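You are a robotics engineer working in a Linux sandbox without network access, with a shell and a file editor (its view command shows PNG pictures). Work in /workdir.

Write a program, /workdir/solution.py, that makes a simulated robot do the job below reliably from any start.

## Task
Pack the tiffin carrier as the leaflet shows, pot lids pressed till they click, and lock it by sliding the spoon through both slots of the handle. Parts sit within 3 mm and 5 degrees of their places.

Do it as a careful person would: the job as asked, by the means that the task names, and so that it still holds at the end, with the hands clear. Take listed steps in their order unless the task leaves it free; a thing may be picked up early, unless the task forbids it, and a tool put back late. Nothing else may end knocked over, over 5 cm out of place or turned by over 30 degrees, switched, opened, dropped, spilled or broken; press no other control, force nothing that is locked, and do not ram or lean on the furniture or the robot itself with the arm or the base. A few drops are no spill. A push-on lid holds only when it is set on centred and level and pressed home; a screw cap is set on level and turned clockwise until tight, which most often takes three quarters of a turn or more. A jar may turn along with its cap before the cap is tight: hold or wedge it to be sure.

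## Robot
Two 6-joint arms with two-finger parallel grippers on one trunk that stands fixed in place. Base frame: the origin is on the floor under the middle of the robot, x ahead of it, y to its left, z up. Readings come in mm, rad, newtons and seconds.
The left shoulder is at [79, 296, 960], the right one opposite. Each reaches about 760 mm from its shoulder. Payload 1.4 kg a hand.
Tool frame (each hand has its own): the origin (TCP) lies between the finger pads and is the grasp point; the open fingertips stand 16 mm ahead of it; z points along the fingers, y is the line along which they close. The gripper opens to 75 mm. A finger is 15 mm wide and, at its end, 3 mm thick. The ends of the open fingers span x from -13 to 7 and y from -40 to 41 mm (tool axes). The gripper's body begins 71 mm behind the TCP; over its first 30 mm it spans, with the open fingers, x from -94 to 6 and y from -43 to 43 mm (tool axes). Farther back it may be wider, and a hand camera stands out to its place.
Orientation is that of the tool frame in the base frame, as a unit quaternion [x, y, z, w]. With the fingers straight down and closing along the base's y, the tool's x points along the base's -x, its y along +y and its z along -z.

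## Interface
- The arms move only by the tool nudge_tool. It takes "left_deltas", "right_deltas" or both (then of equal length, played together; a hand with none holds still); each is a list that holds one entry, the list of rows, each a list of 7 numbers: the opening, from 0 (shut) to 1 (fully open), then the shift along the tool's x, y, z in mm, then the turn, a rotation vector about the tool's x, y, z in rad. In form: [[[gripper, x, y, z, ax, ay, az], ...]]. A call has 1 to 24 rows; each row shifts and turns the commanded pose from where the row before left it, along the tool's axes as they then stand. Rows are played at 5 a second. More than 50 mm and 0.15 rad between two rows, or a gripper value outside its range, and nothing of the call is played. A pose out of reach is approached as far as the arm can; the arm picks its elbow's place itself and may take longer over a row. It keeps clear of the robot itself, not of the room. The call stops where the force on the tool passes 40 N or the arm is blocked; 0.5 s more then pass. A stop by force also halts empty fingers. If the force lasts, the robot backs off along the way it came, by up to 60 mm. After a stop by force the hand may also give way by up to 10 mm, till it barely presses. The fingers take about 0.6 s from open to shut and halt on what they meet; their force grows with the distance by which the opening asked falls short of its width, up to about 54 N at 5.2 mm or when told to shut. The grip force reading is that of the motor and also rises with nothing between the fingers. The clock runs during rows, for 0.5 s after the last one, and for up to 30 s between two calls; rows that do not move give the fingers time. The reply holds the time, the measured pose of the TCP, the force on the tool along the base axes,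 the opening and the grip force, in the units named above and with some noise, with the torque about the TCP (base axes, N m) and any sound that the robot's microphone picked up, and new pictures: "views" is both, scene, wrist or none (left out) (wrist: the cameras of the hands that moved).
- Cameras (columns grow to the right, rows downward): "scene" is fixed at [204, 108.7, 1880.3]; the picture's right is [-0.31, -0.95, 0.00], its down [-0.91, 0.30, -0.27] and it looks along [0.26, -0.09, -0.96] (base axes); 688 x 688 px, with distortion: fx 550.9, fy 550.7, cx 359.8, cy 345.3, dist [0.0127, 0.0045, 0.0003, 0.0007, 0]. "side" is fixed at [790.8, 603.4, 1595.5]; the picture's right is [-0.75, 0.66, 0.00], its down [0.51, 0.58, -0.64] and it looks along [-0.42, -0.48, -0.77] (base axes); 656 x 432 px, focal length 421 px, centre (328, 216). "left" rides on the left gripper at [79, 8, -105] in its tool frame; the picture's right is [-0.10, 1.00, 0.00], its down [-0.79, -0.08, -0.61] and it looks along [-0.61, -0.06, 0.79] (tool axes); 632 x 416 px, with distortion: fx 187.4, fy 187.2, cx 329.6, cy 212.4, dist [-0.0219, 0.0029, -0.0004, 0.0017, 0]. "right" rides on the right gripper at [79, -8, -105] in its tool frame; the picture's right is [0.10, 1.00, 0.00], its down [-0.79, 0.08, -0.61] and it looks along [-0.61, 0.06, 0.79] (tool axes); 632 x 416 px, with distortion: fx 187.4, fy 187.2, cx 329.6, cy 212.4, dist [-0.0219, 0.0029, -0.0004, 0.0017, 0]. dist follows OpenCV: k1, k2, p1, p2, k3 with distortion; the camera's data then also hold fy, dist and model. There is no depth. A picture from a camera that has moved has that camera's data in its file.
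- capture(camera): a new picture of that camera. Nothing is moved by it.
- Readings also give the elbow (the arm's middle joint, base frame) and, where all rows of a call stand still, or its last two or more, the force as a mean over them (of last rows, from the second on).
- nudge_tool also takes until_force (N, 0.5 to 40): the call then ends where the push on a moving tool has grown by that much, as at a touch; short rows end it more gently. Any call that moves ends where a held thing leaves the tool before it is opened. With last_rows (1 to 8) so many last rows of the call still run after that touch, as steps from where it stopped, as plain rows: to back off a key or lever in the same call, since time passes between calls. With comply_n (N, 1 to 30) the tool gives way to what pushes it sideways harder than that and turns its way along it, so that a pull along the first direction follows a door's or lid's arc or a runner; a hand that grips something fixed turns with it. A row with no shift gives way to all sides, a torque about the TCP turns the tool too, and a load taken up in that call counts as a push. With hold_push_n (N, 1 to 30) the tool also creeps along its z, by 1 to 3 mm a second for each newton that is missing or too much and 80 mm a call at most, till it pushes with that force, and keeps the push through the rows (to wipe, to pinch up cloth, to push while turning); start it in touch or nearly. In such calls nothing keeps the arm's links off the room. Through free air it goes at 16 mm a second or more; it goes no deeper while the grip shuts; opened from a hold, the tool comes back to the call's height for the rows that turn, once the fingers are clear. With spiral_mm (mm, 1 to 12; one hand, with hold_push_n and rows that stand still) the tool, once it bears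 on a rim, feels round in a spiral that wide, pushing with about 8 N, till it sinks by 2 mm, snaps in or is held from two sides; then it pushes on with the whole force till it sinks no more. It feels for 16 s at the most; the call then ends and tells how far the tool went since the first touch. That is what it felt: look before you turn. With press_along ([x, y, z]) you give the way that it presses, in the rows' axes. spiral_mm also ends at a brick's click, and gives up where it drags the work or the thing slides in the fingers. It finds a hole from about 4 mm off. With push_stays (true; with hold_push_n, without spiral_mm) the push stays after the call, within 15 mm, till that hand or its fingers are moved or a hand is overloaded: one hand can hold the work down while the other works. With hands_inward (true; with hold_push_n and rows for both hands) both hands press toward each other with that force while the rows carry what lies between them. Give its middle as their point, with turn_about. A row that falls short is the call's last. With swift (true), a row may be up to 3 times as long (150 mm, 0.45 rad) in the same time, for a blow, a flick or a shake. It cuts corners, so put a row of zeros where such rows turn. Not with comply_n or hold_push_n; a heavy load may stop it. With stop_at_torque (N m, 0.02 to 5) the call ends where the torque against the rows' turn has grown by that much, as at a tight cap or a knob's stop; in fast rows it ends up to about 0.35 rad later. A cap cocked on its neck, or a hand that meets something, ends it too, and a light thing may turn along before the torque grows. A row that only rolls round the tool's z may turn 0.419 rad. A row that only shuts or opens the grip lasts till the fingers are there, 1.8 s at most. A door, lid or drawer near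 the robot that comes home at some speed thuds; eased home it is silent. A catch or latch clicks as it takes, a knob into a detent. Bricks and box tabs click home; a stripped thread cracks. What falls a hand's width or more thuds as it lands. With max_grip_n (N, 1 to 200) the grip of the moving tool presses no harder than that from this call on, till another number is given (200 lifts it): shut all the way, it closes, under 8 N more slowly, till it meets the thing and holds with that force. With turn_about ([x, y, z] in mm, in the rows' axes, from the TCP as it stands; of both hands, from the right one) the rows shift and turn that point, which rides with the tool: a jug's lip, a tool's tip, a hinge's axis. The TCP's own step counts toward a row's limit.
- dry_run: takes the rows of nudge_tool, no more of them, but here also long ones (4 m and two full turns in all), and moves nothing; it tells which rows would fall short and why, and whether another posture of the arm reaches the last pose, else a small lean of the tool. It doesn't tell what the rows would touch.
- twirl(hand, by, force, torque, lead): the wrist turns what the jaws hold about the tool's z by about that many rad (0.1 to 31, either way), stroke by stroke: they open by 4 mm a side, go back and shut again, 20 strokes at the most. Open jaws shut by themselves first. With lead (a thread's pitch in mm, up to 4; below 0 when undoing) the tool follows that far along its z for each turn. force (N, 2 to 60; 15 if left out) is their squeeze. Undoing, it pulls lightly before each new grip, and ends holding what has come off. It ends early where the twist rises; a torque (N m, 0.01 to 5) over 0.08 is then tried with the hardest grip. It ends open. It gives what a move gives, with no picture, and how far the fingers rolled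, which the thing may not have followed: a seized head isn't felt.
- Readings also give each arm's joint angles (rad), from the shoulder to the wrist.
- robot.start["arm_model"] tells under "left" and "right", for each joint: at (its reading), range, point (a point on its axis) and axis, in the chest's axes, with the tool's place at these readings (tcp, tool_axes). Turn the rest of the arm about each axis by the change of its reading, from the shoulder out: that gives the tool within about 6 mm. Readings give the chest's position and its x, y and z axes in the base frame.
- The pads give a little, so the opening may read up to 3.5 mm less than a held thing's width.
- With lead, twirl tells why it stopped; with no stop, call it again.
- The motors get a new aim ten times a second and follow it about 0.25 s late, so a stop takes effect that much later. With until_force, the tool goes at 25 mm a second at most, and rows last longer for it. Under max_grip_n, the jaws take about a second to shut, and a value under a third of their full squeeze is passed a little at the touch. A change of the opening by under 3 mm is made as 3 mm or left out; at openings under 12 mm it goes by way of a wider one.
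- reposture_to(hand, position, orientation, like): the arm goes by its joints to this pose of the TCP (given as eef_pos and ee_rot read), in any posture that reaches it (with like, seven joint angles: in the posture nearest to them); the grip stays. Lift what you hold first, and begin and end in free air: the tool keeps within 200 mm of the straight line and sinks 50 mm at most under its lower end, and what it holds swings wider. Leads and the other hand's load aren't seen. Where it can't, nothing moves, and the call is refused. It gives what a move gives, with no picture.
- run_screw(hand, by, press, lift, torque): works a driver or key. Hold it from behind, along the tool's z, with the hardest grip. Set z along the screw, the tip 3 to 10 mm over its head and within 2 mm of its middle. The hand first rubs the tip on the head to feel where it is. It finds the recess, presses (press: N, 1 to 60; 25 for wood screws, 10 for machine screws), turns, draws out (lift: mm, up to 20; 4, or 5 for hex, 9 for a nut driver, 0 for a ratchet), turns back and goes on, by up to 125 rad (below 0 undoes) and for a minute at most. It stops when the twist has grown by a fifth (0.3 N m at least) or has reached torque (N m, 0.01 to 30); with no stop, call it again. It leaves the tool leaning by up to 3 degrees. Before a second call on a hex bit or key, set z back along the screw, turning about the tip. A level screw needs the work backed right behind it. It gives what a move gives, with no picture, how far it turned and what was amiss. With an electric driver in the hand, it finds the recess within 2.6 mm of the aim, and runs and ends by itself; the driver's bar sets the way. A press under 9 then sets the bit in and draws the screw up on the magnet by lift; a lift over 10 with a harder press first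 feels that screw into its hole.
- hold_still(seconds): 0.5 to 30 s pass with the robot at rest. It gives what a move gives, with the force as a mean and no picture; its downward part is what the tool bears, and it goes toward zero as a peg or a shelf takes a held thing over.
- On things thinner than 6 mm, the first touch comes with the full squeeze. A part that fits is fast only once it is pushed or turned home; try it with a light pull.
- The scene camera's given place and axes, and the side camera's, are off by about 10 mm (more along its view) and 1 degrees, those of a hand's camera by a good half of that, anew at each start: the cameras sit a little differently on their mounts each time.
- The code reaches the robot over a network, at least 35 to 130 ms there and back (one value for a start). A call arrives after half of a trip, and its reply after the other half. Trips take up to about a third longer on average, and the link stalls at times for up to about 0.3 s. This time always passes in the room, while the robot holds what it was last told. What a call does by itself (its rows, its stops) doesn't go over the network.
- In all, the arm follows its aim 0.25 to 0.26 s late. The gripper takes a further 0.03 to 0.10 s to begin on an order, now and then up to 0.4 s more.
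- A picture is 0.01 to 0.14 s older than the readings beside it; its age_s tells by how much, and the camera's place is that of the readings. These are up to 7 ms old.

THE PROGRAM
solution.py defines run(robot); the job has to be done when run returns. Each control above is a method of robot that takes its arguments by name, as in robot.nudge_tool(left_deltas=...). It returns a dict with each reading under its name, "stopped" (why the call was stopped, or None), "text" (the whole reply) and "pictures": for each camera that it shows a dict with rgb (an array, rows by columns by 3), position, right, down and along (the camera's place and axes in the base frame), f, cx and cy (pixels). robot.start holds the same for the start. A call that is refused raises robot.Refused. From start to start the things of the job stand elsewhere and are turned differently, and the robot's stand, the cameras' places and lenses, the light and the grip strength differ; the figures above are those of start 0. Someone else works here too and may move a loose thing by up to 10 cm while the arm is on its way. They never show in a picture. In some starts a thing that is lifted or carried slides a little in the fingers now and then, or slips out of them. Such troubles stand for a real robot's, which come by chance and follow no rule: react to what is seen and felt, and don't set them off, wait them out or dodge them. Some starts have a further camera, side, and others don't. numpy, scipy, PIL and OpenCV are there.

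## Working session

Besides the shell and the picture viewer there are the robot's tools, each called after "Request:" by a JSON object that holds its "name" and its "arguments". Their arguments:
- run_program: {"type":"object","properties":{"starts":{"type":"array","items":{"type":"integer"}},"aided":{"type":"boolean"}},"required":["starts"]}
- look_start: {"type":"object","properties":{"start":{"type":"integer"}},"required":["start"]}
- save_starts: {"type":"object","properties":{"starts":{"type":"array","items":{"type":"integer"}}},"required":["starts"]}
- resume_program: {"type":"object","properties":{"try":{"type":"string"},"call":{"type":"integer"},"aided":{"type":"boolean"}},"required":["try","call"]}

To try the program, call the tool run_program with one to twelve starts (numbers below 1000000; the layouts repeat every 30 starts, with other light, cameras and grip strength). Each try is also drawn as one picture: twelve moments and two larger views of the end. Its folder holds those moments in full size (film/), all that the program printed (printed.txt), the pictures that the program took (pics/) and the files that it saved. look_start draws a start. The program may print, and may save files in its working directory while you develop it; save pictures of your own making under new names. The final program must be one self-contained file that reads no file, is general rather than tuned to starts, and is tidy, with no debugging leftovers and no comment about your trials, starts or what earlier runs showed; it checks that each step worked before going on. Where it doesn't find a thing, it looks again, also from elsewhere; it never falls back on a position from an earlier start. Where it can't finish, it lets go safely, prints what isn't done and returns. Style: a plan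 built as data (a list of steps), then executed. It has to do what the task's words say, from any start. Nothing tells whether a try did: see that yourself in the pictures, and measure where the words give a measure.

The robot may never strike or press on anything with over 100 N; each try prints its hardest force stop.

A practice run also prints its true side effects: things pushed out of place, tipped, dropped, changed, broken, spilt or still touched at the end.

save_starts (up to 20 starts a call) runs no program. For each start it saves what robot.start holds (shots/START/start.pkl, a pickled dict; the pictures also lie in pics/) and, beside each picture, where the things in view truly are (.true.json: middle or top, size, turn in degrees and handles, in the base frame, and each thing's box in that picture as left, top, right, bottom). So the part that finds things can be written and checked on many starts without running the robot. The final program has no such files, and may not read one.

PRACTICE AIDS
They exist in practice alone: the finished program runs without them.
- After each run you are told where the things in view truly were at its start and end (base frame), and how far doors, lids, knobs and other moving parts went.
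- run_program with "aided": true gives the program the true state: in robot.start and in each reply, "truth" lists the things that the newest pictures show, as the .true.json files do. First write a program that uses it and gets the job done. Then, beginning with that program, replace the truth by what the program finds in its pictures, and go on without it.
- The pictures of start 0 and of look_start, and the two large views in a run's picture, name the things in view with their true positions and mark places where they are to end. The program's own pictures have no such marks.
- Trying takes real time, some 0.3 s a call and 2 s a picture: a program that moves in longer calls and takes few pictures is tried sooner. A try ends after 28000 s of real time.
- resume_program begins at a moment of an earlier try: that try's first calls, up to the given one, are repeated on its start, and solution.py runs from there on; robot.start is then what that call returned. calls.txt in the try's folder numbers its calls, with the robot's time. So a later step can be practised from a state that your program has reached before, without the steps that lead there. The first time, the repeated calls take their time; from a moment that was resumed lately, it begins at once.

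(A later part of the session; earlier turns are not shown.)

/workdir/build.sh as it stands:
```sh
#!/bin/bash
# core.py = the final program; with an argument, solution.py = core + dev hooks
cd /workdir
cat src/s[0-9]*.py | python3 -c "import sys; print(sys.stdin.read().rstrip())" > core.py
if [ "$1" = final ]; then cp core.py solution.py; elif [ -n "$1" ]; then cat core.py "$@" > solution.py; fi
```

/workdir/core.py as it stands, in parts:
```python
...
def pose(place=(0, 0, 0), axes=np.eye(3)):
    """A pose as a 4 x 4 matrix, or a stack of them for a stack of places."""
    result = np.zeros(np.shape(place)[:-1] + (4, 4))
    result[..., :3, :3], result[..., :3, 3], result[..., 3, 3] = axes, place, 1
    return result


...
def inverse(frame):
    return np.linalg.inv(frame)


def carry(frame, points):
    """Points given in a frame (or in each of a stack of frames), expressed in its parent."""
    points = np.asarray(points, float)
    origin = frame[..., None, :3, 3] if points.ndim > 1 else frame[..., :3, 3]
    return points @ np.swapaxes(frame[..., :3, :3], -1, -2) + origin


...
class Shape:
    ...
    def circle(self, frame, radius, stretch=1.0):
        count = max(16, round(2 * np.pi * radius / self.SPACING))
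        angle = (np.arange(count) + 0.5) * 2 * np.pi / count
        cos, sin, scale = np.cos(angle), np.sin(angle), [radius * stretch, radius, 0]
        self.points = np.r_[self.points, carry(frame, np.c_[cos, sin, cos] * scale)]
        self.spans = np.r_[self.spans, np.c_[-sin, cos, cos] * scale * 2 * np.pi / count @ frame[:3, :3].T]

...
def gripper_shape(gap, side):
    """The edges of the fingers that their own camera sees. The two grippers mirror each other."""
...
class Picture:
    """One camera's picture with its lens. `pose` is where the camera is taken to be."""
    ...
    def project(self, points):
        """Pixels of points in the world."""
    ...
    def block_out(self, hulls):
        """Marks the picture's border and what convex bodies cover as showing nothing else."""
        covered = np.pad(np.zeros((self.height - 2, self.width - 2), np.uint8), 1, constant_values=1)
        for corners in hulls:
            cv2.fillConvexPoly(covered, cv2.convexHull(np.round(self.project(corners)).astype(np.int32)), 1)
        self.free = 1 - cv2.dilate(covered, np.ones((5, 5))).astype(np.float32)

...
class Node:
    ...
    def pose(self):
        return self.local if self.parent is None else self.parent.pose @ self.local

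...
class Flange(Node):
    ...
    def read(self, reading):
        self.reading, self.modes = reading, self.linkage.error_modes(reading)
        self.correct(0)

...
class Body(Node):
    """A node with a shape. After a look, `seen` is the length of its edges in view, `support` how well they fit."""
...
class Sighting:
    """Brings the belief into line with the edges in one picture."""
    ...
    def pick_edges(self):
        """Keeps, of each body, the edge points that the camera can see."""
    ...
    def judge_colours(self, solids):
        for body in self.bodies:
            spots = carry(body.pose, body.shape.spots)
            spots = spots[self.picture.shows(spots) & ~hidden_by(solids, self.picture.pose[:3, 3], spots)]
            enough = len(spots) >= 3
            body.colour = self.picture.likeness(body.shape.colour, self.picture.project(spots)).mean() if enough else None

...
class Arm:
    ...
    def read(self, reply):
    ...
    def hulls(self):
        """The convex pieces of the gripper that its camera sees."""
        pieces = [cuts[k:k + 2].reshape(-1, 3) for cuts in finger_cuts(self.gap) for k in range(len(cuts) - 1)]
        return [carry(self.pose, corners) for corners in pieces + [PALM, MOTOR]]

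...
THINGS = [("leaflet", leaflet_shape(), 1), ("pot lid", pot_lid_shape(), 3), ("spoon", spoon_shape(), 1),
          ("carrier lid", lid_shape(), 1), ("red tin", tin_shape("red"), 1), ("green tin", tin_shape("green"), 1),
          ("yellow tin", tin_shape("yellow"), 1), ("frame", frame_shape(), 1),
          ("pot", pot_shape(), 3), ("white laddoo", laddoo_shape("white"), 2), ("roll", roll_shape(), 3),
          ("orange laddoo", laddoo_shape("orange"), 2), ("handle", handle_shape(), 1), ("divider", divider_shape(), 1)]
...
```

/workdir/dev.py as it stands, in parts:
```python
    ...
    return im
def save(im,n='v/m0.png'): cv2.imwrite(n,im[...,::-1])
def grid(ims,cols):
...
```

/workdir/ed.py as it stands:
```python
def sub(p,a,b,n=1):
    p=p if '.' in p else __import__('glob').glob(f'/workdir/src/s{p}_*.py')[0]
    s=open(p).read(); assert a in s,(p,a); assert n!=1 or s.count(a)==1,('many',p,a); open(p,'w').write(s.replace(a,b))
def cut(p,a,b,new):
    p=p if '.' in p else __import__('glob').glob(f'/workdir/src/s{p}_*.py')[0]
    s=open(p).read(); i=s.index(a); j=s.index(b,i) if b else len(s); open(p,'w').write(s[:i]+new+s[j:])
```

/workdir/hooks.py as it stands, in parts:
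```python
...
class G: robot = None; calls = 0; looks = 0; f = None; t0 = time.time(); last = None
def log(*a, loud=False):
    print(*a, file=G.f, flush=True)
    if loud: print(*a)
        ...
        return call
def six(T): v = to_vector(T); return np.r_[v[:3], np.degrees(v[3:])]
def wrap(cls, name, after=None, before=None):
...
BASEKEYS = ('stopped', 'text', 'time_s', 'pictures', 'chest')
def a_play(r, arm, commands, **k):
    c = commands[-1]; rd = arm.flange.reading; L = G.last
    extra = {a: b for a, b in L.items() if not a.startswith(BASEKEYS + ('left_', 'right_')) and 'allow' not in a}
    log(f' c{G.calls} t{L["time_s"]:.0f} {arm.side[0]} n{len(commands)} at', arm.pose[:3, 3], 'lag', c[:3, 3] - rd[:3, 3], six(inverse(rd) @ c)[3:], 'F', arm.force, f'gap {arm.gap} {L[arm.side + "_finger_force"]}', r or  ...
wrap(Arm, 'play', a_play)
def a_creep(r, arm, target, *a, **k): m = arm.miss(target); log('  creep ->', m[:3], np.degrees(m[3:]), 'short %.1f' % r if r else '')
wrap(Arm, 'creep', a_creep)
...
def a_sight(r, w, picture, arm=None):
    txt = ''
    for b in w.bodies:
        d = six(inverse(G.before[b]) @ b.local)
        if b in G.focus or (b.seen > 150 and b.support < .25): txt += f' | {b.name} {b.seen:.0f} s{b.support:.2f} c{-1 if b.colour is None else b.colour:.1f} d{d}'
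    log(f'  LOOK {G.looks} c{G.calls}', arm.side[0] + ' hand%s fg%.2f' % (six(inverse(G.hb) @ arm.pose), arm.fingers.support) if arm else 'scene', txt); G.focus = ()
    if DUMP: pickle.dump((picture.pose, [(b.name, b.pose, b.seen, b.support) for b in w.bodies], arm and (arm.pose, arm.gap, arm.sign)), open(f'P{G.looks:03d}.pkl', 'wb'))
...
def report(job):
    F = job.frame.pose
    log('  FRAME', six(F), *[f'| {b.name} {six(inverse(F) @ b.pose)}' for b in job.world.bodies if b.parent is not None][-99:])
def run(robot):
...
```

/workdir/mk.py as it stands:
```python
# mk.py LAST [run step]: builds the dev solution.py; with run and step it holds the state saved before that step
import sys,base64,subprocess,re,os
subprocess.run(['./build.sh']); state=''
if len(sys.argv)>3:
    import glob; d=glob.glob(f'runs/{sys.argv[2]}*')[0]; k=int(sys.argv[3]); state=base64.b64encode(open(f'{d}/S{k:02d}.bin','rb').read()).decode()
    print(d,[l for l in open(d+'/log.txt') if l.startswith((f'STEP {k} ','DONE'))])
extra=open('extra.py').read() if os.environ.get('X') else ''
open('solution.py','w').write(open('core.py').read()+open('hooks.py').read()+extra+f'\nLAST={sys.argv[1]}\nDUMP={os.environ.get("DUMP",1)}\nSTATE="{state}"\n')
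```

Request:
{"name": "run_program", "arguments": {"starts": [5], "aided": true}}

```text
start 5: the program ran to its end; ended at 6 s after 3 calls; force stops 0; side effects: none; picture: runs/011_start5/film.png
truly, at the start (base frame, mm): red tin middle [420.0, 295.0, 787.0], turned -90.0 degrees; chutney pot middle [370.0, -215.0, 776.0], turned 0.0 degrees; chutney pot middle [370.0, -285.0, 776.0], turned -90.0 degrees; chutney pot middle [370.0, -355.0, 776.0], turned -90.0 degrees; pitha roll middle [343.0, -440.0, 769.0], turned -90.0 degrees; cross divider middle [550.0, -240.0, 777.0], turned 0.0 degrees; orange laddoo middle [520.0, -367.0, 777.0], turned 0.0 degrees; white coconut laddoo middle [520.0, -437.0, 777.0], turned 0.0 degrees; green tin middle [580.0, 295.0, 787.0], turned -90.0 degrees; orange laddoo middle [590.0, -367.0, 777.0], turned 0.0 degrees; pitha roll middle [395.0, -440.0, 769.0], turned -90.0 degrees; pitha roll middle [447.0, -440.0, 769.0], turned -90.0 degrees; white coconut laddoo middle [590.0, -437.0, 777.0], turned 0.0 degrees; carrier lid middle [556.0, 126.0, 771.0], turned 3.0 degrees; carrier handle middle [410.0, -50.0, 798.0], turned -90.0 degrees; locking spoon middle [325.0, -72.0, 775.0], turned -90.0 degrees
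truly, at the end (base frame, mm): red tin middle [420.0, 295.0, 787.0], turned -90.0 degrees; chutney pot middle [370.0, -215.0, 776.0], turned 0.0 degrees; chutney pot middle [370.0, -285.0, 776.0], turned -90.0 degrees; chutney pot middle [370.0, -355.0, 776.0], turned -90.0 degrees; pitha roll middle [343.0, -440.0, 769.0], turned -90.0 degrees; cross divider middle [550.0, -240.0, 777.0], turned 0.0 degrees; orange laddoo middle [520.0, -367.0, 777.0], turned 0.0 degrees; white coconut laddoo middle [520.0, -437.0, 777.0], turned 0.0 degrees; green tin middle [580.0, 295.0, 787.0], turned -90.0 degrees; orange laddoo middle [590.0, -367.0, 777.0], turned 0.0 degrees; pitha roll middle [395.0, -440.0, 769.0], turned -90.0 degrees; pitha roll middle [447.0, -440.0, 769.0], turned -90.0 degrees; white coconut laddoo middle [590.0, -437.0, 777.0], turned 0.0 degrees; carrier lid middle [556.0, 126.0, 771.0], turned 3.0 degrees; carrier handle middle [410.0, -50.0, 798.0], turned -90.0 degrees; locking spoon middle [325.0, -72.0, 775.0], turned -90.0 degrees
               ~~~~~~~~~^^
  File "solution.py", line 1520, in begin
    self.world.survey(self.world.bodies)
    ~~~~~~~~~~~~~~~~~^^^^^^^^^^^^^^^^^^^
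  File "solution.py", line 1217, in survey
    self.sight(pictures[0])
    ~~~~~~~~~~^^^^^^^^^^^^^
  File "solution.py", line 1550, in g
    if before: before(*a, **k)
               ~~~~~~^^^^^^^^^
  File "solution.py", line 1569, in b_sight
    rob = w.robot; pickle.dump((zlib.compress(pickle.dumps((w, arm))), G.data, G.last.get('truth')), open(f'L{G.looks:03d}.pkl', 'wb'))
                                              ~~~~~~~~~~~~^^^^^^^^^^
_pickle.PicklingError: Can't pickle <class '<run_path>.World'>: import of module '<run_path>' failed
```

```bash
cd /workdir && export OMP_NUM_THREADS=1 && python3 - <<'E'
from ed import *
sub('hooks.py',"def six(T):","""import sys, types
_m = sys.modules.get('core') if __name__ == 'core' else types.ModuleType('core')
for _k, _v in list(globals().items()):
    if isinstance(_v, type) and _v.__module__ == __name__: _v.__module__ = 'core'; setattr(_m, _k, _v)
sys.modules['core'] = _m
Body.__getstate__ = lambda b: {**b.__dict__, 'shape': b.shape if b.name == 'fingers' else None}
def _set(b, d):
    b.__dict__.update(d); b.shape = {n: s for n, s, _ in THINGS}.get(b.name, b.shape)
Body.__setstate__ = _set
def six(T):""")
E
cat > off.py <<'E'
# offline access to the dumps: from off import *
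import sys,types,glob,io
core=types.ModuleType('core'); sys.modules['core']=core
exec(open('/workdir/core.py').read()+open('/workdir/hooks.py').read().replace("\nwrap(","\n0 and wrap("),core.__dict__)
from core import *
def grid(ims,cols):
    h=max(i.shape[0] for i in ims);w=max(i.shape[1] for i in ims); M=np.zeros((h*-(-len(ims)//cols),w*cols,3),np.uint8)
    for k,i in enumerate(ims): M[k//cols*h:k//cols*h+i.shape[0],k%cols*w:k%cols*w+i.shape[1]]=i
    return M
def save(im,n='v/m0.png'): cv2.imwrite(n,im[...,::-1])
def rdir(run): return sorted(glob.glob(f'/workdir/runs/{run}*'))[0]
def look(run,n,after=True):
    "world, arm, picture (with rgb), truth of look n"
    d=rdir(run); z,data,truth=pickle.load(open(f'{d}/L{n:03d}.pkl','rb')); w,arm=pickle.loads(zlib.decompress(z))
    p=Picture(data); p.rgb=np.asarray(data['rgb'])[...,:3]; p.pose=(arm.camera if arm else w.scene).pose; p.block_out(arm.hulls() if arm else [])
    if after:
        C,B,A=pickle.load(open(f'{d}/P{n:03d}.pkl','rb'))
        if arm: arm.hand.local=inverse(arm.flange.pose)@A[0]; arm.camera.local=inverse(A[0])@C; arm.fingers.shape=gripper_shape(arm.gap,arm.sign)
        p.pose=C
        for b,(_,T,b.seen,b.support) in zip(w.bodies,B): b.parent=None; b.local=T
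    return w,arm,p,truth
def overlay(w,arm,p,s=2,box=None,dots=True,label=''):
    x0,y0,x1,y1=box or (0,0,p.width,p.height)
    im=cv2.resize(np.ascontiguousarray(p.rgb[y0:y1,x0:x1]),None,fx=s,fy=s,interpolation=cv2.INTER_CUBIC)
    if dots:
        class C: pose=p.pose
        S=Sighting(w.belief,p,C,w.bodies,arm and arm.fingers); S.pick_edges()
        for b,(P,_) in S.edges.items():
            for u in (p.project(carry(b.pose,P))-[x0,y0]+.5)*s-.5: cv2.circle(im,(int(u[0]*16),int(u[1]*16)),10 if s<3 else 14,(0,255,0),-1,cv2.LINE_AA,4)
    if arm: im=np.ascontiguousarray(im[::-1,::-1])
    cv2.putText(im,str(label),(3,14),0,.5,(255,255,0)); return im
def state(run,k): return pickle.loads(zlib.decompress(open(f'{rdir(run)}/S{k:02d}.bin','rb').read()))[0]
E
cat > ov.py <<'E'
# ov.py run scale cols looks...   (env BOX=x0,y0,x1,y1; a look as -n draws no dots)
from off import *
box=tuple(map(int,os.environ['BOX'].split(','))) if 'BOX' in os.environ else None
save(grid([overlay(*look(sys.argv[1],abs(int(n)))[:3],float(sys.argv[2]),box,int(n)>0,n) for n in sys.argv[4:]],int(sys.argv[3])))
E
python3 mk.py 0; python3 -c "from off import *"
```

```text
(no output)
```

Request:
{"name": "run_program", "arguments": {"starts": [5], "aided": true}}

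```text
start 5: the program ran to its end; ended at 87 s after 68 calls; force stops 0; side effects: tc tin0 is still touched; picture: runs/012_start5/film.png
truly, at the start (base frame, mm): red tin middle [420.0, 295.0, 787.0], turned -90.0 degrees; chutney pot middle [370.0, -215.0, 776.0], turned 0.0 degrees; chutney pot middle [370.0, -285.0, 776.0], turned -90.0 degrees; chutney pot middle [370.0, -355.0, 776.0], turned -90.0 degrees; pitha roll middle [343.0, -440.0, 769.0], turned -90.0 degrees; cross divider middle [550.0, -240.0, 777.0], turned 0.0 degrees; orange laddoo middle [520.0, -367.0, 777.0], turned 0.0 degrees; white coconut laddoo middle [520.0, -437.0, 777.0], turned 0.0 degrees; green tin middle [580.0, 295.0, 787.0], turned -90.0 degrees; orange laddoo middle [590.0, -367.0, 777.0], turned 0.0 degrees; pitha roll middle [395.0, -440.0, 769.0], turned -90.0 degrees; pitha roll middle [447.0, -440.0, 769.0], turned -90.0 degrees; white coconut laddoo middle [590.0, -437.0, 777.0], turned 0.0 degrees; carrier lid middle [556.0, 126.0, 771.0], turned 3.0 degrees; carrier handle middle [410.0, -50.0, 798.0], turned -90.0 degrees; locking spoon middle [325.0, -72.0, 775.0], turned -90.0 degrees
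truly, at the end (base frame, mm): red tin middle [531.0, -46.0, 798.0], turned -90.0 degrees; chutney pot middle [370.0, -215.0, 776.0], turned 0.0 degrees; chutney pot middle [370.0, -285.0, 776.0], turned -90.0 degrees; chutney pot middle [370.0, -355.0, 776.0], turned -90.0 degrees; pitha roll middle [343.0, -440.0, 769.0], turned -90.0 degrees; cross divider middle [550.0, -240.0, 777.0], turned 0.0 degrees; orange laddoo middle [520.0, -367.0, 777.0], turned 0.0 degrees; white coconut laddoo middle [520.0, -437.0, 777.0], turned 0.0 degrees; green tin middle [580.0, 295.0, 787.0], turned -90.0 degrees; orange laddoo middle [590.0, -367.0, 777.0], turned 0.0 degrees; pitha roll middle [395.0, -440.0, 769.0], turned -90.0 degrees; pitha roll middle [447.0, -440.0, 769.0], turned -90.0 degrees; white coconut laddoo middle [590.0, -437.0, 777.0], turned 0.0 degrees; carrier lid middle [556.0, 126.0, 771.0], turned 3.0 degrees; carrier handle middle [410.0, -50.0, 798.0], turned -90.0 degrees; locking spoon middle [325.0, -72.0, 775.0], turned -90.0 degrees
Traceback (most recent call last):
  File "solution.py", line 1609, in run
    job.do(PLAN[k]); report(job)
    ~~~~~~^^^^^^^^^
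  File "solution.py", line 1515, in do
    self.put(way, step)
    ~~~~~~~~^^^^^^^^^^^
  File "solution.py", line 1498, in put
    self.watch(arm, part, self.frame)
    ~~~~~~~~~~^^^^^^^^^^^^^^^^^^^^^^^
  File "solution.py", line 1560, in g
    try: r = f(*a, **k)
             ~^^^^^^^^^
  File "solution.py", line 1468, in watch
    raise Setback(f"the {body.name} is not where it was", [body])
core.Setback: the frame is not where it was
```

```bash
cd /workdir && cut -c1-260 runs/012_start5/log.txt | grep -v '^  File\|^    ' | head -110
```

```text
 c1 t3 l n12 at [ 140.9  504.6 1009.9] lag [ 0.8 -0.2 -0.9] [ 0.1  0.  -0.1] F [-0.7 -2.7 -1.5] gap 75.0 0.0  {'truth': [{'name': 'red tin', 'centre': [420.0, 295.0, 787.0], 'size': [152.0, 132.0, 56.0], 'yaw': -90.0, 'tilt': 0, 'foot_top_z': [759.0, 815.0]}, 
 c2 t6 r n12 at [ 142.  -504.5 1008. ] lag [-0.3  0.3  1. ] [-0.1 -0.1 -0.2] F [ 0.1  2.  -1.3] gap 75.0 0.0  {'truth': [{'name': 'red tin', 'centre': [420.0, 295.0, 787.0], 'size': [152.0, 132.0, 56.0], 'yaw': -90.0, 'tilt': 0, 'foot_top_z': [759.0, 815.0]}, 
 locate all 1
  LOOK 1 c3 scene 
 c4 t16 l n13 at [ 357.1  248.2 1007.8] lag [-0.7  0.2  0.3] [-0.3  0.1  0.3] F [-2.7  0.3 -1.4] gap 75.0 0.0  {'truth': [{'name': 'red tin', 'centre': [420.0, 295.0, 787.0], 'size': [152.0, 132.0, 56.0], 'yaw': -90.0, 'tilt': 0, 'foot_top_z': [759.0, 815.0]},
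  LOOK 2 c5 l hand[ 0.8 15.4 -1.9 -0.5  1.   0.3] fg0.66 
 c6 t20 l n13 at [ 140.4  506.4 1008.6] lag [ 0.6 -1.8  0.7] [-0.2 -0.2 -0. ] F [ 0.3 -1.6  0.2] gap 75.0 0.1  {'truth': [{'name': 'red tin', 'centre': [420.0, 295.0, 787.0], 'size': [152.0, 132.0, 56.0], 'yaw': -90.0, 'tilt': 0, 'foot_top_z': [759.0, 815.0]},
 c7 t22 r n6 at [ 288.5 -491.2 1011.3] lag [-0.1 -2.5 -1.3] [-0.   0.   0.1] F [-1.   1.1 -1.3] gap 75.0 0.1  {'truth': [{'name': 'red tin', 'centre': [420.0, 295.0, 787.0], 'size': [152.0, 132.0, 56.0], 'yaw': -90.0, 'tilt': 0, 'foot_top_z': [759.0, 815.0]}, 
  LOOK 3 c8 r hand[18.3  4.2 -7.1 -0.1 -1.  -3.4] fg0.52 
 c9 t24 r n6 at [ 140.1 -506.8 1007.5] lag [1.6 0.1 0.2] [ 0.   0.4 -0. ] F [ 0.8 -0.5  0.8] gap 75.0 0.0  {'truth': [{'name': 'red tin', 'centre': [420.0, 295.0, 787.0], 'size': [152.0, 132.0, 56.0], 'yaw': -90.0, 'tilt': 0, 'foot_top_z': [759.0, 815.0]}, {'n
 locate ['roll'] 3
  LOOK 4 c9 scene 
 c10 t28 r n8 at [ 264.5 -390.2 1008.6] lag [-0.6 -1.1  0.6] [-0.   0.2 -0. ] F [ 0.9 -0.3 -0.2] gap 75.0 0.1  {'truth': [{'name': 'red tin', 'centre': [420.0, 295.0, 787.0], 'size': [152.0, 132.0, 56.0], 'yaw': -90.0, 'tilt': 0, 'foot_top_z': [759.0, 815.0]},
  LOOK 5 c11 r hand[-2.6  3.7  0.6 -0.  -0.6 -0.1] fg0.61 
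 c12 t30 r n8 at [ 139.7 -505.2 1010.3] lag [ 1.   0.  -0.6] [-0.2  0.5  0.1] F [-0.4  0.8 -1.1] gap 75.0 0.2  {'truth': [{'name': 'red tin', 'centre': [420.0, 295.0, 787.0], 'size': [152.0, 132.0, 56.0], 'yaw': -90.0, 'tilt': 0, 'foot_top_z': [759.0, 815.0]},
STEP 0 red tin call 12 real 60
 WAY red tin left cost 1.1 drop 0 from [422.  309.6 759. ] pick h-70 p40 r-0 put h-70 p40 r-0 grip [-60.6 -20.5  52.8]
 c13 t37 l n23 at [360.5 289.  867.1] lag [ 1.4 -1.4  0.4] [ 0.1 -0.1  0.3] F [-0.5 -0.8  0.4] gap 27.2 0.1  {'truth': [{'name': 'red tin', 'centre': [420.0, 295.0, 787.0], 'size': [152.0, 132.0, 56.0], 'yaw': -90.0, 'tilt': 0, 'foot_top_z': [759.0, 815.0]}, {
  LOOK 6 c14 l hand[ 1.9  0.2 -1.   0.5  0.1 -0.4] fg0.61  | red tin 1659 s0.37 c1.0 d[ 0.  -0.2  0.  -0.1 -0.2 -2.2]
 c15 t39 l n2 at [360.1 291.4 850.7] lag [ 1.5 -1.5 -1. ] [ 0.3 -0.2  0.3] F [-0.7  0.5  0.5] gap 27.2 0.1  {'truth': [{'name': 'red tin', 'centre': [420.0, 295.0, 787.0], 'size': [152.0, 132.0, 56.0], 'yaw': -90.0, 'tilt': 0, 'foot_top_z': [759.0, 815.0]}, {'
 c16 t40 l n2 at [361.2 291.7 831.9] lag [ 0.8 -1.6 -0.9] [ 0.2 -0.1 -0. ] F [2.1 0.1 0.7] gap 27.2 0.1  {'truth': [{'name': 'red tin', 'centre': [420.0, 295.0, 787.0], 'size': [152.0, 132.0, 56.0], 'yaw': -90.0, 'tilt': 0, 'foot_top_z': [759.0, 815.0]}, {'nam
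  creep -> [-0.7 -0.  -0.2] [-0.1  0.1 -0.3] 
  LOOK 7 c17 l hand[-0.6 -0.   0.1  0.   0.   0.1] fg0.59  | red tin 1506 s0.46 c1.0 d[-0.3  0.7  0.1 -0.1 -0.   2. ]
 c18 t41 l n1 at [363.  290.9 822.5] lag [-0.4 -1.7 -1.2] [ 0.2 -0.  -0.1] F [ 0.1 -0.7  1.8] gap 27.2 0.0  {'truth': [{'name': 'red tin', 'centre': [420.0, 295.0, 787.0], 'size': [152.0, 132.0, 56.0], 'yaw': -90.0, 'tilt': 0, 'foot_top_z': [759.0, 815.0]}, {'
 c19 t42 l n1 at [360.3 289.1 811.5] lag [ 0.6 -0.5 -0.8] [-0.   0.1  0. ] F [-0.3  0.4  0.8] gap 27.2 0.0  {'truth': [{'name': 'red tin', 'centre': [420.0, 295.0, 787.0], 'size': [152.0, 132.0, 56.0], 'yaw': -90.0, 'tilt': 0, 'foot_top_z': [759.0, 815.0]}, {'
 c20 t42 l n1 at [361.8 289.8 811.1] lag [-0.4 -0.3 -0.1] [-0.3  0.3  0.1] F [-1.1 -0.6 -0.9] gap 27.2 0.1  {'truth': [{'name': 'red tin', 'centre': [420.0, 295.0, 787.0], 'size': [152.0, 132.0, 56.0], 'yaw': -90.0, 'tilt': 0, 'foot_top_z': [759.0, 815.0]}, {'
 c21 t43 l n1 at [361.6 290.  811.1] lag [-1.  -0.2  0.5] [-0.1  0.1 -0.1] F [ 1.7  0.2 -1.2] gap 27.2 0.0  {'truth': [{'name': 'red tin', 'centre': [420.0, 295.0, 787.0], 'size': [152.0, 132.0, 56.0], 'yaw': -90.0, 'tilt': 0, 'foot_top_z': [759.0, 815.0]}, {'
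 c22 t44 l n1 at [361.8 289.5 811.8] lag [-1.8  0.5  0.4] [ 0.   0.  -0.3] F [ 1.1  0.6 -1.3] gap 27.2 0.1  {'truth': [{'name': 'red tin', 'centre': [420.0, 295.0, 787.0], 'size': [152.0, 132.0, 56.0], 'yaw': -90.0, 'tilt': 0, 'foot_top_z': [759.0, 815.0]}, {'
  creep -> [-0.9  0.7  0. ] [ 0.1 -0.1 -0.2] 
 c23 t45 l n3 at [360.2 289.5 811.4] lag [-0.2  0.6  0.8] [0.1 0.1 0.3] F [1.2 0.6 0.4] gap 3.5 50.8  {'truth': [{'name': 'red tin', 'centre': [421.0, 294.0, 788.0], 'size': [152.0, 132.0, 56.0], 'yaw': -91.0, 'tilt': 1, 'foot_top_z': [758.0, 818.0]}, {'name':
 c24 t47 l n6 at [355.5 290.  864.8] lag [ 3.1 -0.2  2.1] [-0.6 -0.1  0.5] F [ 0.7 -1.1 -1.5] gap 3.5 51.2  {'truth': [{'name': 'red tin', 'centre': [415.0, 293.0, 841.0], 'size': [152.0, 132.0, 56.0], 'yaw': -91.0, 'tilt': 0, 'foot_top_z': [812.0, 869.0]}, {'
  LOOK 8 c25 l hand[-0.2  0.  -0.   0.1 -0.   0.1] fg0.56  | red tin 1277 s0.51 c0.9 d[ 1.9 -1.8  1.2  0.5 -1.  -1.2]
 c26 t50 l n6 at [355.8 232.6 884.5] lag [ 3.8 -0.6  2.6] [-0.5 -0.4  0.6] F [ 1.7  1.1 -0.9] gap 3.5 50.2  {'truth': [{'name': 'red tin', 'centre': [415.0, 239.0, 860.0], 'size': [152.0, 132.0, 56.0], 'yaw': -91.0, 'tilt': 1, 'foot_top_z': [831.0, 889.0]}, {'
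 c27 t51 l n6 at [356.8 174.8 905.6] lag [ 4.1 -0.9  2.3] [-0.5 -0.5  0.7] F [-2.4  1.4 -2.6] gap 3.5 51.4  {'truth': [{'name': 'red tin', 'centre': [417.0, 182.0, 881.0], 'size': [152.0, 132.0, 56.0], 'yaw': -90.0, 'tilt': 1, 'foot_top_z': [852.0, 910.0]}, {'
 c28 t53 l n6 at [359.  117.6 926.3] lag [ 3.1 -1.9  1.7] [-0.6 -0.5  0.7] F [-1.8  0.4 -2.1] gap 3.5 51.4  {'truth': [{'name': 'red tin', 'centre': [419.0, 126.0, 901.0], 'size': [152.0, 132.0, 56.0], 'yaw': -90.0, 'tilt': 1, 'foot_top_z': [872.0, 930.0]}, {'
 c29 t55 l n6 at [358.7  58.6 946.5] lag [ 3.6 -1.4  1.3] [-0.6 -0.5  0.2] F [-0.7  0.9 -2. ] gap 3.5 50.6  {'truth': [{'name': 'red tin', 'centre': [420.0, 67.0, 921.0], 'size': [152.0, 132.0, 56.0], 'yaw': -90.0, 'tilt': 1, 'foot_top_z': [892.0, 951.0]}, {'n
 c30 t57 l n6 at [360.8   1.7 966.1] lag [ 2.6 -2.1  1.5] [-0.2 -0.5  0.4] F [-2.1  2.3 -2.4] gap 3.5 51.1  {'truth': [{'name': 'red tin', 'centre': [422.0, 11.0, 941.0], 'size': [152.0, 132.0, 56.0], 'yaw': -89.0, 'tilt': 1, 'foot_top_z': [911.0, 971.0]}, {'n
 c31 t58 l n6 at [361.7 -55.7 985.2] lag [ 1.8 -2.9  2.8] [-0.4 -0.5  0.5] F [-2.8  1.9 -3.2] gap 3.5 50.7  {'truth': [{'name': 'red tin', 'centre': [423.0, -46.0, 959.0], 'size': [152.0, 132.0, 56.0], 'yaw': -89.0, 'tilt': 1, 'foot_top_z': [930.0, 988.0]}, {'
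  creep -> [-1.  -1.   1.3] [-0.1  0.   0.2] 
  LOOK 9 c32 l hand[ 4.2  0.7 -0.  -0.1  0.7  0. ] fg0.53  | red tin 1274 s0.49 c0.9 d[ 0.2 -0.3  0.6 -0.2 -0.4 -0.3] | frame 756 s0.39 c1.0 d[-1.1  1.2 -0.   0.  -0.  -0.2]
 c33 t60 l n2 at [373.6 -52.2 982.5] lag [ 1.7 -2.8  2.1] [-0.  -0.5  0.7] F [-1.   2.  -1.4] gap 3.5 50.8  {'truth': [{'name': 'red tin', 'centre': [433.0, -47.0, 959.0], 'size': [152.0, 132.0, 56.0], 'yaw': -89.0, 'tilt': 1, 'foot_top_z': [930.0, 988.0]}, {'
 c34 t61 l n1 at [383.6 -53.3 983.6] lag [ 2.4 -2.8  2.1] [-0.5 -0.4  0.5] F [-3.6  2.9 -2.3] gap 3.5 50.9  {'truth': [{'name': 'red tin', 'centre': [444.0, -48.0, 960.0], 'size': [152.0, 132.0, 56.0], 'yaw': -90.0, 'tilt': 1, 'foot_top_z': [931.0, 989.0]}, {'
 c35 t62 l n1 at [395.  -54.5 983.7] lag [ 2.7 -2.1  2.7] [-0.4 -0.7  0.8] F [-2.9  2.7 -2.8] gap 3.5 51.3  {'truth': [{'name': 'red tin', 'centre': [455.0, -49.0, 960.0], 'size': [152.0, 132.0, 56.0], 'yaw': -89.0, 'tilt': 1, 'foot_top_z': [931.0, 989.0]}, {'
 c36 t62 l n1 at [407.  -54.1 985.8] lag [ 2.6 -2.6  1.7] [-0.3 -0.8  0.6] F [-2.8  1.6 -2.6] gap 3.5 50.6  {'truth': [{'name': 'red tin', 'centre': [467.0, -49.0, 963.0], 'size': [152.0, 132.0, 56.0], 'yaw': -90.0, 'tilt': 1, 'foot_top_z': [933.0, 992.0]}, {'
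 c37 t63 l n1 at [418.2 -54.6 985.6] lag [ 2.7 -2.8  1.7] [ 0.  -0.7  0.7] F [-3.2  2.1 -2.9] gap 3.4 50.8  {'truth': [{'name': 'red tin', 'centre': [478.0, -49.0, 962.0], 'size': [152.0, 132.0, 56.0], 'yaw': -89.0, 'tilt': 1, 'foot_top_z': [933.0, 992.0]}, {'
 c38 t64 l n1 at [430.2 -55.7 986.8] lag [ 2.3 -2.4  1. ] [ 0.  -0.6  0.7] F [-4.2  2.9 -3.6] gap 3.4 50.6  {'truth': [{'name': 'red tin', 'centre': [490.0, -50.0, 964.0], 'size': [152.0, 132.0, 56.0], 'yaw': -89.0, 'tilt': 0, 'foot_top_z': [935.0, 993.0]}, {'
 c39 t65 l n1 at [429.4 -54.7 984.5] lag [ 2.8 -3.1  2.9] [-0.2 -0.8  0.7] F [ 3.3 -3.8 -0.1] gap 3.4 50.8  {'truth': [{'name': 'red tin', 'centre': [489.0, -49.0, 960.0], 'size': [152.0, 132.0, 56.0], 'yaw': -90.0, 'tilt': 1, 'foot_top_z': [931.0, 989.0]}, {'
 c40 t65 l n1 at [429.5 -55.1 985.5] lag [ 3.  -3.2  3.2] [-0.4 -0.9  0.7] F [-0.8  0.7 -1.2] gap 3.4 51.0  {'truth': [{'name': 'red tin', 'centre': [490.0, -50.0, 962.0], 'size': [152.0, 132.0, 56.0], 'yaw': -90.0, 'tilt': 0, 'foot_top_z': [933.0, 990.0]}, {'
 c41 t66 l n1 at [430.5 -55.8 987. ] lag [ 2.2 -2.7  2.1] [-0.5 -0.8  0.6] F [-2.   0.9 -2.4] gap 3.4 51.2  {'truth': [{'name': 'red tin', 'centre': [491.0, -50.0, 963.0], 'size': [152.0, 132.0, 56.0], 'yaw': -90.0, 'tilt': 0, 'foot_top_z': [935.0, 992.0]}, {'
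  creep -> [-0.7  0.5 -0.9] [-0.1  0.1 -0. ] 
  LOOK 10 c42 l hand[ 0.5 -1.5 -1.   0.1  0.1  0.1] fg0.52  | red tin 1270 s0.49 c0.9 d[ 0.1 -0.   0.   0.1 -0.  -0.1] | frame 848 s0.41 c1.0 d[-1.   2.2  0.  -0.1  0.  -0.7]
 c43 t67 l n1 at [438.6 -55.2 987.2] lag [ 2.5 -2.1  2.3] [-0.5 -0.9  0.7] F [-2.4  1.4 -2.2] gap 3.4 50.8  {'truth': [{'name': 'red tin', 'centre': [501.0, -50.0, 963.0], 'size': [152.0, 132.0, 56.0], 'yaw': -90.0, 'tilt': 0, 'foot_top_z': [935.0, 992.0]}, {'
 c44 t68 l n1 at [448.6 -53.9 986.3] lag [ 2.4 -2.1  2.7] [-0.3 -0.7  0.4] F [-0.2 -0.6 -1.8] gap 3.4 51.2  {'truth': [{'name': 'red tin', 'centre': [511.0, -49.0, 963.0], 'size': [152.0, 132.0, 56.0], 'yaw': -90.0, 'tilt': 1, 'foot_top_z': [934.0, 992.0]}, {'
 c45 t69 l n1 at [458.8 -53.1 986.5] lag [ 2.2 -2.1  2.7] [-0.2 -0.9  0.4] F [-4.3  2.8 -3.2] gap 3.4 51.5  {'truth': [{'name': 'red tin', 'centre': [521.0, -48.0, 963.0], 'size': [152.0, 132.0, 56.0], 'yaw': -90.0, 'tilt': 1, 'foot_top_z': [934.0, 992.0]}, {'
 c46 t70 l n1 at [468.4 -52.6 985.8] lag [ 2.4 -1.8  2.9] [-0.2 -0.6  0.5] F [-4.   3.2 -3. ] gap 3.4 50.7  {'truth': [{'name': 'red tin', 'centre': [530.0, -48.0, 962.0], 'size': [152.0, 132.0, 56.0], 'yaw': -90.0, 'tilt': 0, 'foot_top_z': [934.0, 991.0]}, {'
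  creep -> [0.1 0.4 0.3] [0.1 0.2 0. ] 
  LOOK 11 c47 l hand[-0.3 -0.4 -0.2  0.1 -0.   0.1] fg0.55  | red tin 1221 s0.48 c0.9 d[ 0.1  0.   0.   0.  -0.   0. ] | frame 817 s0.43 c1.0 d[ 0.3  0.4  0.  -0.   0.   0.3]
 c48 t71 l n2 at [469.  -53.5 973.6] lag [ 1.4 -1.4  3.3] [-0.2 -0.4  0.4] F [ 3.6 -2.4  0.6] gap 3.4 51.2  {'truth': [{'name': 'red tin', 'centre': [532.0, -49.0, 949.0], 'size': [152.0, 132.0, 56.0], 'yaw': -90.0, 'tilt': 1, 'foot_top_z': [920.0, 978.0]}, {'
 c49 t72 l n1 at [468.7 -54.1 964.8] lag [ 1.1 -0.3  0.9] [0. 0. 0.] F [ 1.3 -0.6  0.1] gap 3.4 50.8  {'truth': [{'name': 'red tin', 'centre': [533.0, -48.0, 942.0], 'size': [152.0, 132.0, 56.0], 'yaw': -90.0, 'tilt': 1, 'foot_top_z': [912.0, 971.0]}, {'name':
 c50 t73 l n2 at [469.6 -52.9 951.4] lag [-0.1 -0.3  0.7] [ 0.4  0.2 -0.1] F [ 1.5 -1.1  0.5] gap 3.4 50.7  {'truth': [{'name': 'red tin', 'centre': [533.0, -48.0, 928.0], 'size': [152.0, 132.0, 56.0], 'yaw': -90.0, 'tilt': 1, 'foot_top_z': [898.0, 957.0]}, {'
 c51 t74 l n2 at [469.5 -53.1 939.6] lag [-1.1  0.1  0.2] [ 0.1  0.1 -0. ] F [ 0.6  0.2 -0.7] gap 3.4 51.4  {'truth': [{'name': 'red tin', 'centre': [533.0, -48.0, 916.0], 'size': [152.0, 132.0, 56.0], 'yaw': -90.0, 'tilt': 1, 'foot_top_z': [887.0, 945.0]}, {'
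 c52 t75 l n2 at [468.4 -52.8 926.5] lag [-0.9  0.2  0.9] [ 0.1  0.1 -0. ] F [ 1.8 -0.6 -0.4] gap 3.4 50.7  {'truth': [{'name': 'red tin', 'centre': [532.0, -47.0, 902.0], 'size': [152.0, 132.0, 56.0], 'yaw': -90.0, 'tilt': 1, 'foot_top_z': [874.0, 931.0]}, {'
 c53 t76 l n1 at [468.3 -51.8 916. ] lag [-0.8 -0.6  0. ] [ 0.1  0.2 -0.1] F [ 1.8 -2.2  0. ] gap 3.4 51.0  {'truth': [{'name': 'red tin', 'centre': [531.0, -47.0, 892.0], 'size': [152.0, 132.0, 56.0], 'yaw': -90.0, 'tilt': 1, 'foot_top_z': [863.0, 921.0]}, {'
 c54 t77 l n2 at [467.7 -52.  903.8] lag [-0.  -1.  -0.2] [-0.2  0.2 -0.1] F [ 1.4 -1.3  0.3] gap 3.4 50.8  {'truth': [{'name': 'red tin', 'centre': [531.0, -47.0, 880.0], 'size': [152.0, 132.0, 56.0], 'yaw': -90.0, 'tilt': 1, 'foot_top_z': [851.0, 909.0]}, {'
 c55 t78 l n2 at [467.8 -51.9 890.6] lag [ 0.5 -1.5  0.9] [-0.6 -0.1  0. ] F [ 0.3  0.1 -0.1] gap 3.4 51.0  {'truth': [{'name': 'red tin', 'centre': [531.0, -47.0, 867.0], 'size': [152.0, 132.0, 56.0], 'yaw': -90.0, 'tilt': 0, 'foot_top_z': [838.0, 895.0]}, {'
 c56 t78 l n1 at [467.4 -53.  879.5] lag [ 1.6 -0.8  0.8] [-0.6 -0.1  0.2] F [ 0.1  0.1 -0.8] gap 3.4 50.5  {'truth': [{'name': 'red tin', 'centre': [531.0, -47.0, 855.0], 'size': [152.0, 132.0, 56.0], 'yaw': -90.0, 'tilt': 0, 'foot_top_z': [827.0, 884.0]}, {'
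 c57 t79 l n1 at [467.5 -53.2 867.5] lag [ 2.4 -0.1  1.2] [-0.6 -0.1  0.3] F [ 3.6 -2.4 -0.7] gap 3.4 51.2  {'truth': [{'name': 'red tin', 'centre': [532.0, -47.0, 843.0], 'size': [152.0, 132.0, 56.0], 'yaw': -90.0, 'tilt': 0, 'foot_top_z': [814.0, 872.0]}, {'
 c58 t80 l n1 at [468.6 -51.8 855.6] lag [ 2.3 -0.8  1.6] [-0.7 -0.3  0.5] F [ 0.  -0.6 -1.2] gap 3.4 51.1  {'truth': [{'name': 'red tin', 'centre': [532.0, -47.0, 831.0], 'size': [152.0, 132.0, 56.0], 'yaw': -90.0, 'tilt': 0, 'foot_top_z': [802.0, 860.0]}, {'
 c59 t81 l n1 at [468.3 -51.6 844.2] lag [ 2.7 -1.4  1.5] [-0.7 -0.3  0.6] F [ 0.6 -0.9 -0.5] gap 3.4 51.3  {'truth': [{'name': 'red tin', 'centre': [532.0, -47.0, 820.0], 'size': [152.0, 132.0, 56.0], 'yaw': -90.0, 'tilt': 0, 'foot_top_z': [791.0, 849.0]}, {'
 c60 t81 l n1 at [468.1 -52.3 843.6] lag [ 3.3 -1.3  2.1] [-0.8 -0.5  0.7] F [-1.3  1.2 -1.3] gap 3.4 51.2  {'truth': [{'name': 'red tin', 'centre': [532.0, -47.0, 819.0], 'size': [152.0, 132.0, 56.0], 'yaw': -90.0, 'tilt': 0, 'foot_top_z': [790.0, 848.0]}, {'
 c61 t82 l n1 at [468.8 -52.3 843.9] lag [ 3.1 -1.3  2.2] [-0.9 -0.6  0.8] F [-1.9  0.6 -2. ] gap 3.4 51.2  {'truth': [{'name': 'red tin', 'centre': [532.0, -47.0, 819.0], 'size': [152.0, 132.0, 56.0], 'yaw': -90.0, 'tilt': 0, 'foot_top_z': [791.0, 848.0]}, {'
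  creep -> [-0.1  0.   0.3] [-0.1 -0.1  0.1] 
  LOOK 12 c62 l hand[-0.3  0.3  1.4 -0.   0.   0.1] fg0.56  | red tin 1072 s0.49 c0.9 d[ 0.3 -0.   0.1  0.1 -0.2 -0.2] | frame 808 s0.34 c0.7 d[-1.   0.3  0.   0.  -0.1 -0.2]
 c63 t84 l n1 at [468.9 -52.9 833.6] lag [ 2.8 -1.   1. ] [-0.7 -0.3  0.4] F [ 1.5 -0.6 -0.4] gap 3.4 51.2  {'truth': [{'name': 'red tin', 'centre': [532.0, -47.0, 810.0], 'size': [152.0, 132.0, 56.0], 'yaw': -90.0, 'tilt': 1, 'foot_top_z': [781.0, 839.0]}, {'
 c64 t84 l n1 at [468.3 -52.2 822.6] lag [ 2.1 -0.8  0.9] [-0.7 -0.3  0.2] F [ 0.4 -0.7 -0.3] gap 3.4 51.0  {'truth': [{'name': 'red tin', 'centre': [532.0, -47.0, 800.0], 'size': [152.0, 132.0, 56.0], 'yaw': -90.0, 'tilt': 0, 'foot_top_z': [771.0, 828.0]}, {'
 c65 t85 l n1 at [468.3 -52.4 821.2] lag [ 1.5 -0.4  2. ] [-0.4 -0.   0.2] F [ 1.1 -1.4 -1.6] gap 3.4 51.5  {'truth': [{'name': 'red tin', 'centre': [531.0, -46.0, 798.0], 'size': [152.0, 132.0, 56.0], 'yaw': -90.0, 'tilt': 1, 'foot_top_z': [769.0, 826.0]}, {'
 c66 t86 l n1 at [468.2 -52.3 821.8] lag [ 0.9 -0.2  2.3] [-0.5 -0.   0. ] F [-1.6  0.8 -1. ] gap 3.4 51.2  {'truth': [{'name': 'red tin', 'centre': [531.0, -46.0, 798.0], 'size': [152.0, 132.0, 56.0], 'yaw': -90.0, 'tilt': 0, 'foot_top_z': [770.0, 827.0]}, {'
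 c67 t87 l n1 at [467.9 -52.4 822.4] lag [0.7 0.3 2.1] [-0.5 -0.  -0.1] F [ 1.2 -2.  -0.7] gap 3.4 50.9  {'truth': [{'name': 'red tin', 'centre': [531.0, -46.0, 798.0], 'size': [152.0, 132.0, 56.0], 'yaw': -90.0, 'tilt': 0, 'foot_top_z': [770.0, 827.0]}, {'nam
  creep -> [-0.4  0.5 -0.1] [ 0.   0.  -0.1] 
  LOOK 13 c68 l hand[ 0.3  0.4  0.3  0.  -0.   0.1] fg0.59  | red tin 1070 s0.45 c0.9 d[ 0.  -0.1 -0.1 -0.   0.  -0.1] | frame 701 s0.33 c0.0 d[-0.9  0.5  0.   0.  -0.   0.2]
Traceback (most recent call last):
core.Setback: the frame is not where it was
```

```bash
cd /workdir && export OMP_NUM_THREADS=1 && python3 - <<'E'
from ed import *
cut('hooks.py',"def a_play","wrap(Arm, 'play'","""TN = {'pot': 'chutney pot', 'roll': 'pitha roll', 'divider': 'cross divider', 'white laddoo': 'white coconut laddoo', 'handle': 'carrier handle', 'spoon': 'locking spoon'}
def true_of(b, truth=None):
    c = [t for t in truth or G.last.get('truth', ()) if t['name'] == TN.get(b.name, b.name)]
    if not c: return ''
    t = min(c, key=lambda t: np.linalg.norm(t['centre'] - b.pose[:3, 3])); return 'T[%d %d %d y%d t%d]' % (*t['centre'], t['yaw'], t['tilt'])
def v(a, n=1): return '[' + ' '.join(f'{x:.{n}f}' for x in a) + ']'
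def a_play(r, arm, commands, **k):
    c = commands[-1]; rd = arm.flange.reading; L = G.last
    extra = {a: b for a, b in L.items() if not a.startswith(BASEKEYS + ('left_', 'right_', 'truth')) and 'allow' not in a}
    log(f'   c{G.calls} {arm.side[0]}{len(commands)}', v(arm.pose[:3, 3]), 'lag', v(c[:3, 3] - rd[:3, 3]), 'F', v(arm.force, 0), f'g{arm.gap}/{L[arm.side + "_finger_force"]:.0f}', true_of(arm.load) if arm.load else '', r or '', extra or '', k or '')
""")
sub('hooks.py',"log('  creep ->', m[:3], np.degrees(m[3:]),","log('   creep ->', v(m[:3]), v(np.degrees(m[3:])),")
sub('hooks.py',"d{d}'","d{v(d)}'")
sub('hooks.py',"six(inverse(G.hb) @ arm.pose), arm.fingers","v(six(inverse(G.hb) @ arm.pose)), arm.fingers")
sub('hooks.py',"six(F), *[f'| {b.name} {six(inverse(F) @ b.pose)}'","v(six(F)), *[f'| {b.name} {v(six(inverse(F) @ b.pose))} {true_of(b)}'")
E
BOX=120,0,540,300 python3 ov.py 012 1.7 2 9 11 12 13
```

```text
(no output)
```

View /workdir/v/m0.png

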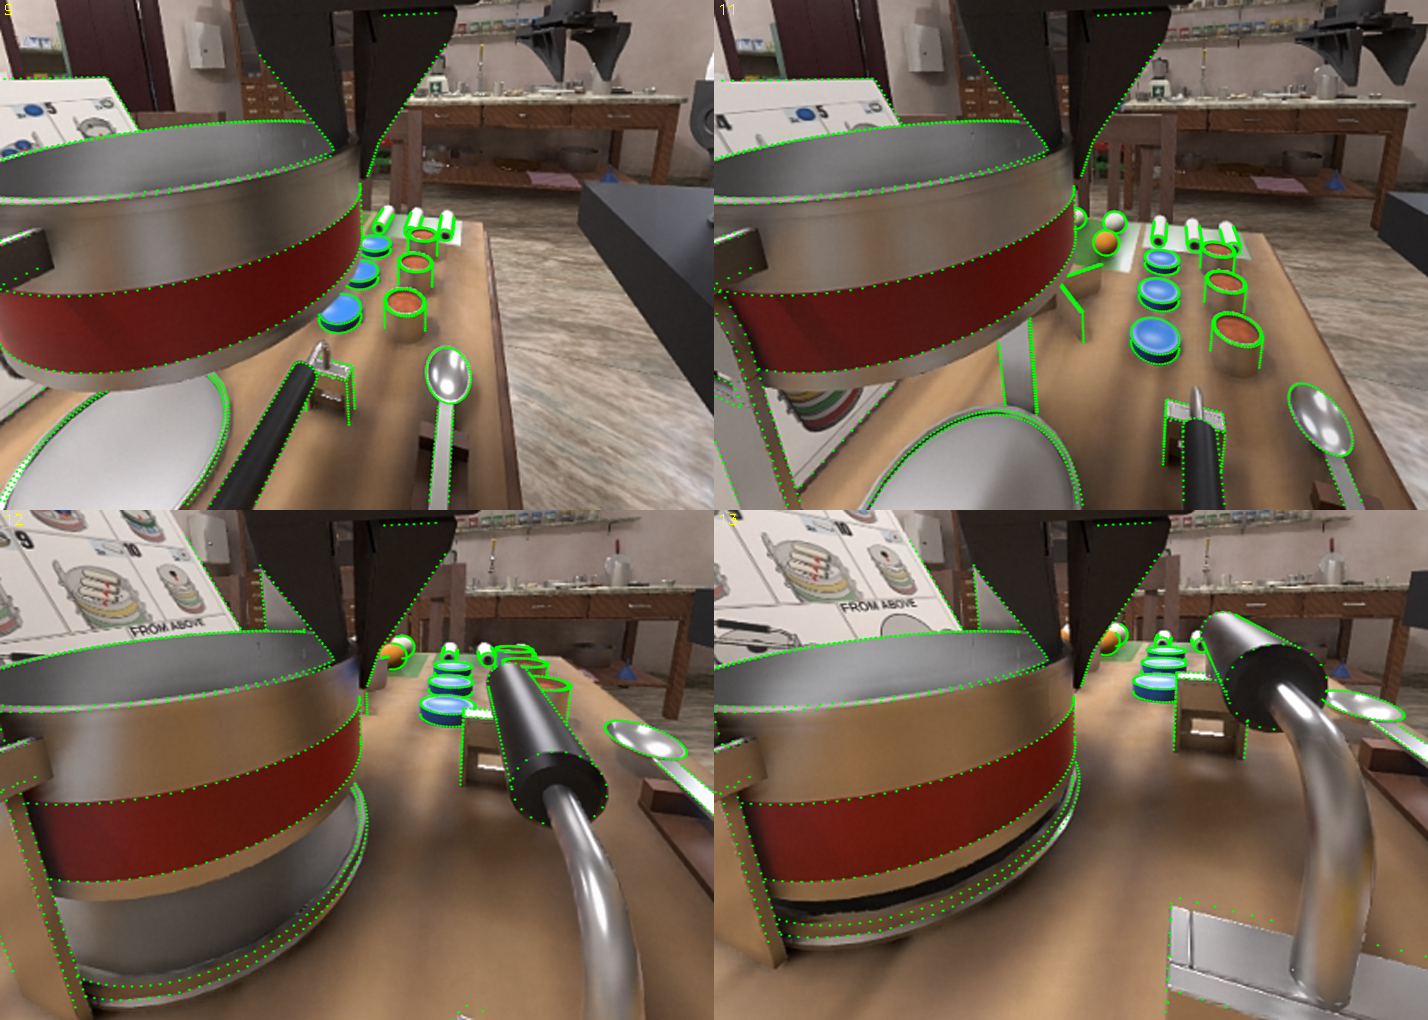

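```bash
cd /workdir && export OMP_NUM_THREADS=1 && python3 - <<'E'
from ed import *
sub('5',"            enough = len(spots) >= 3\n","            enough = len(spots) >= 3 and body.shape.colour != \"steel\"\n")
E
python3 mk.py 4
```

```text
(no output)
```

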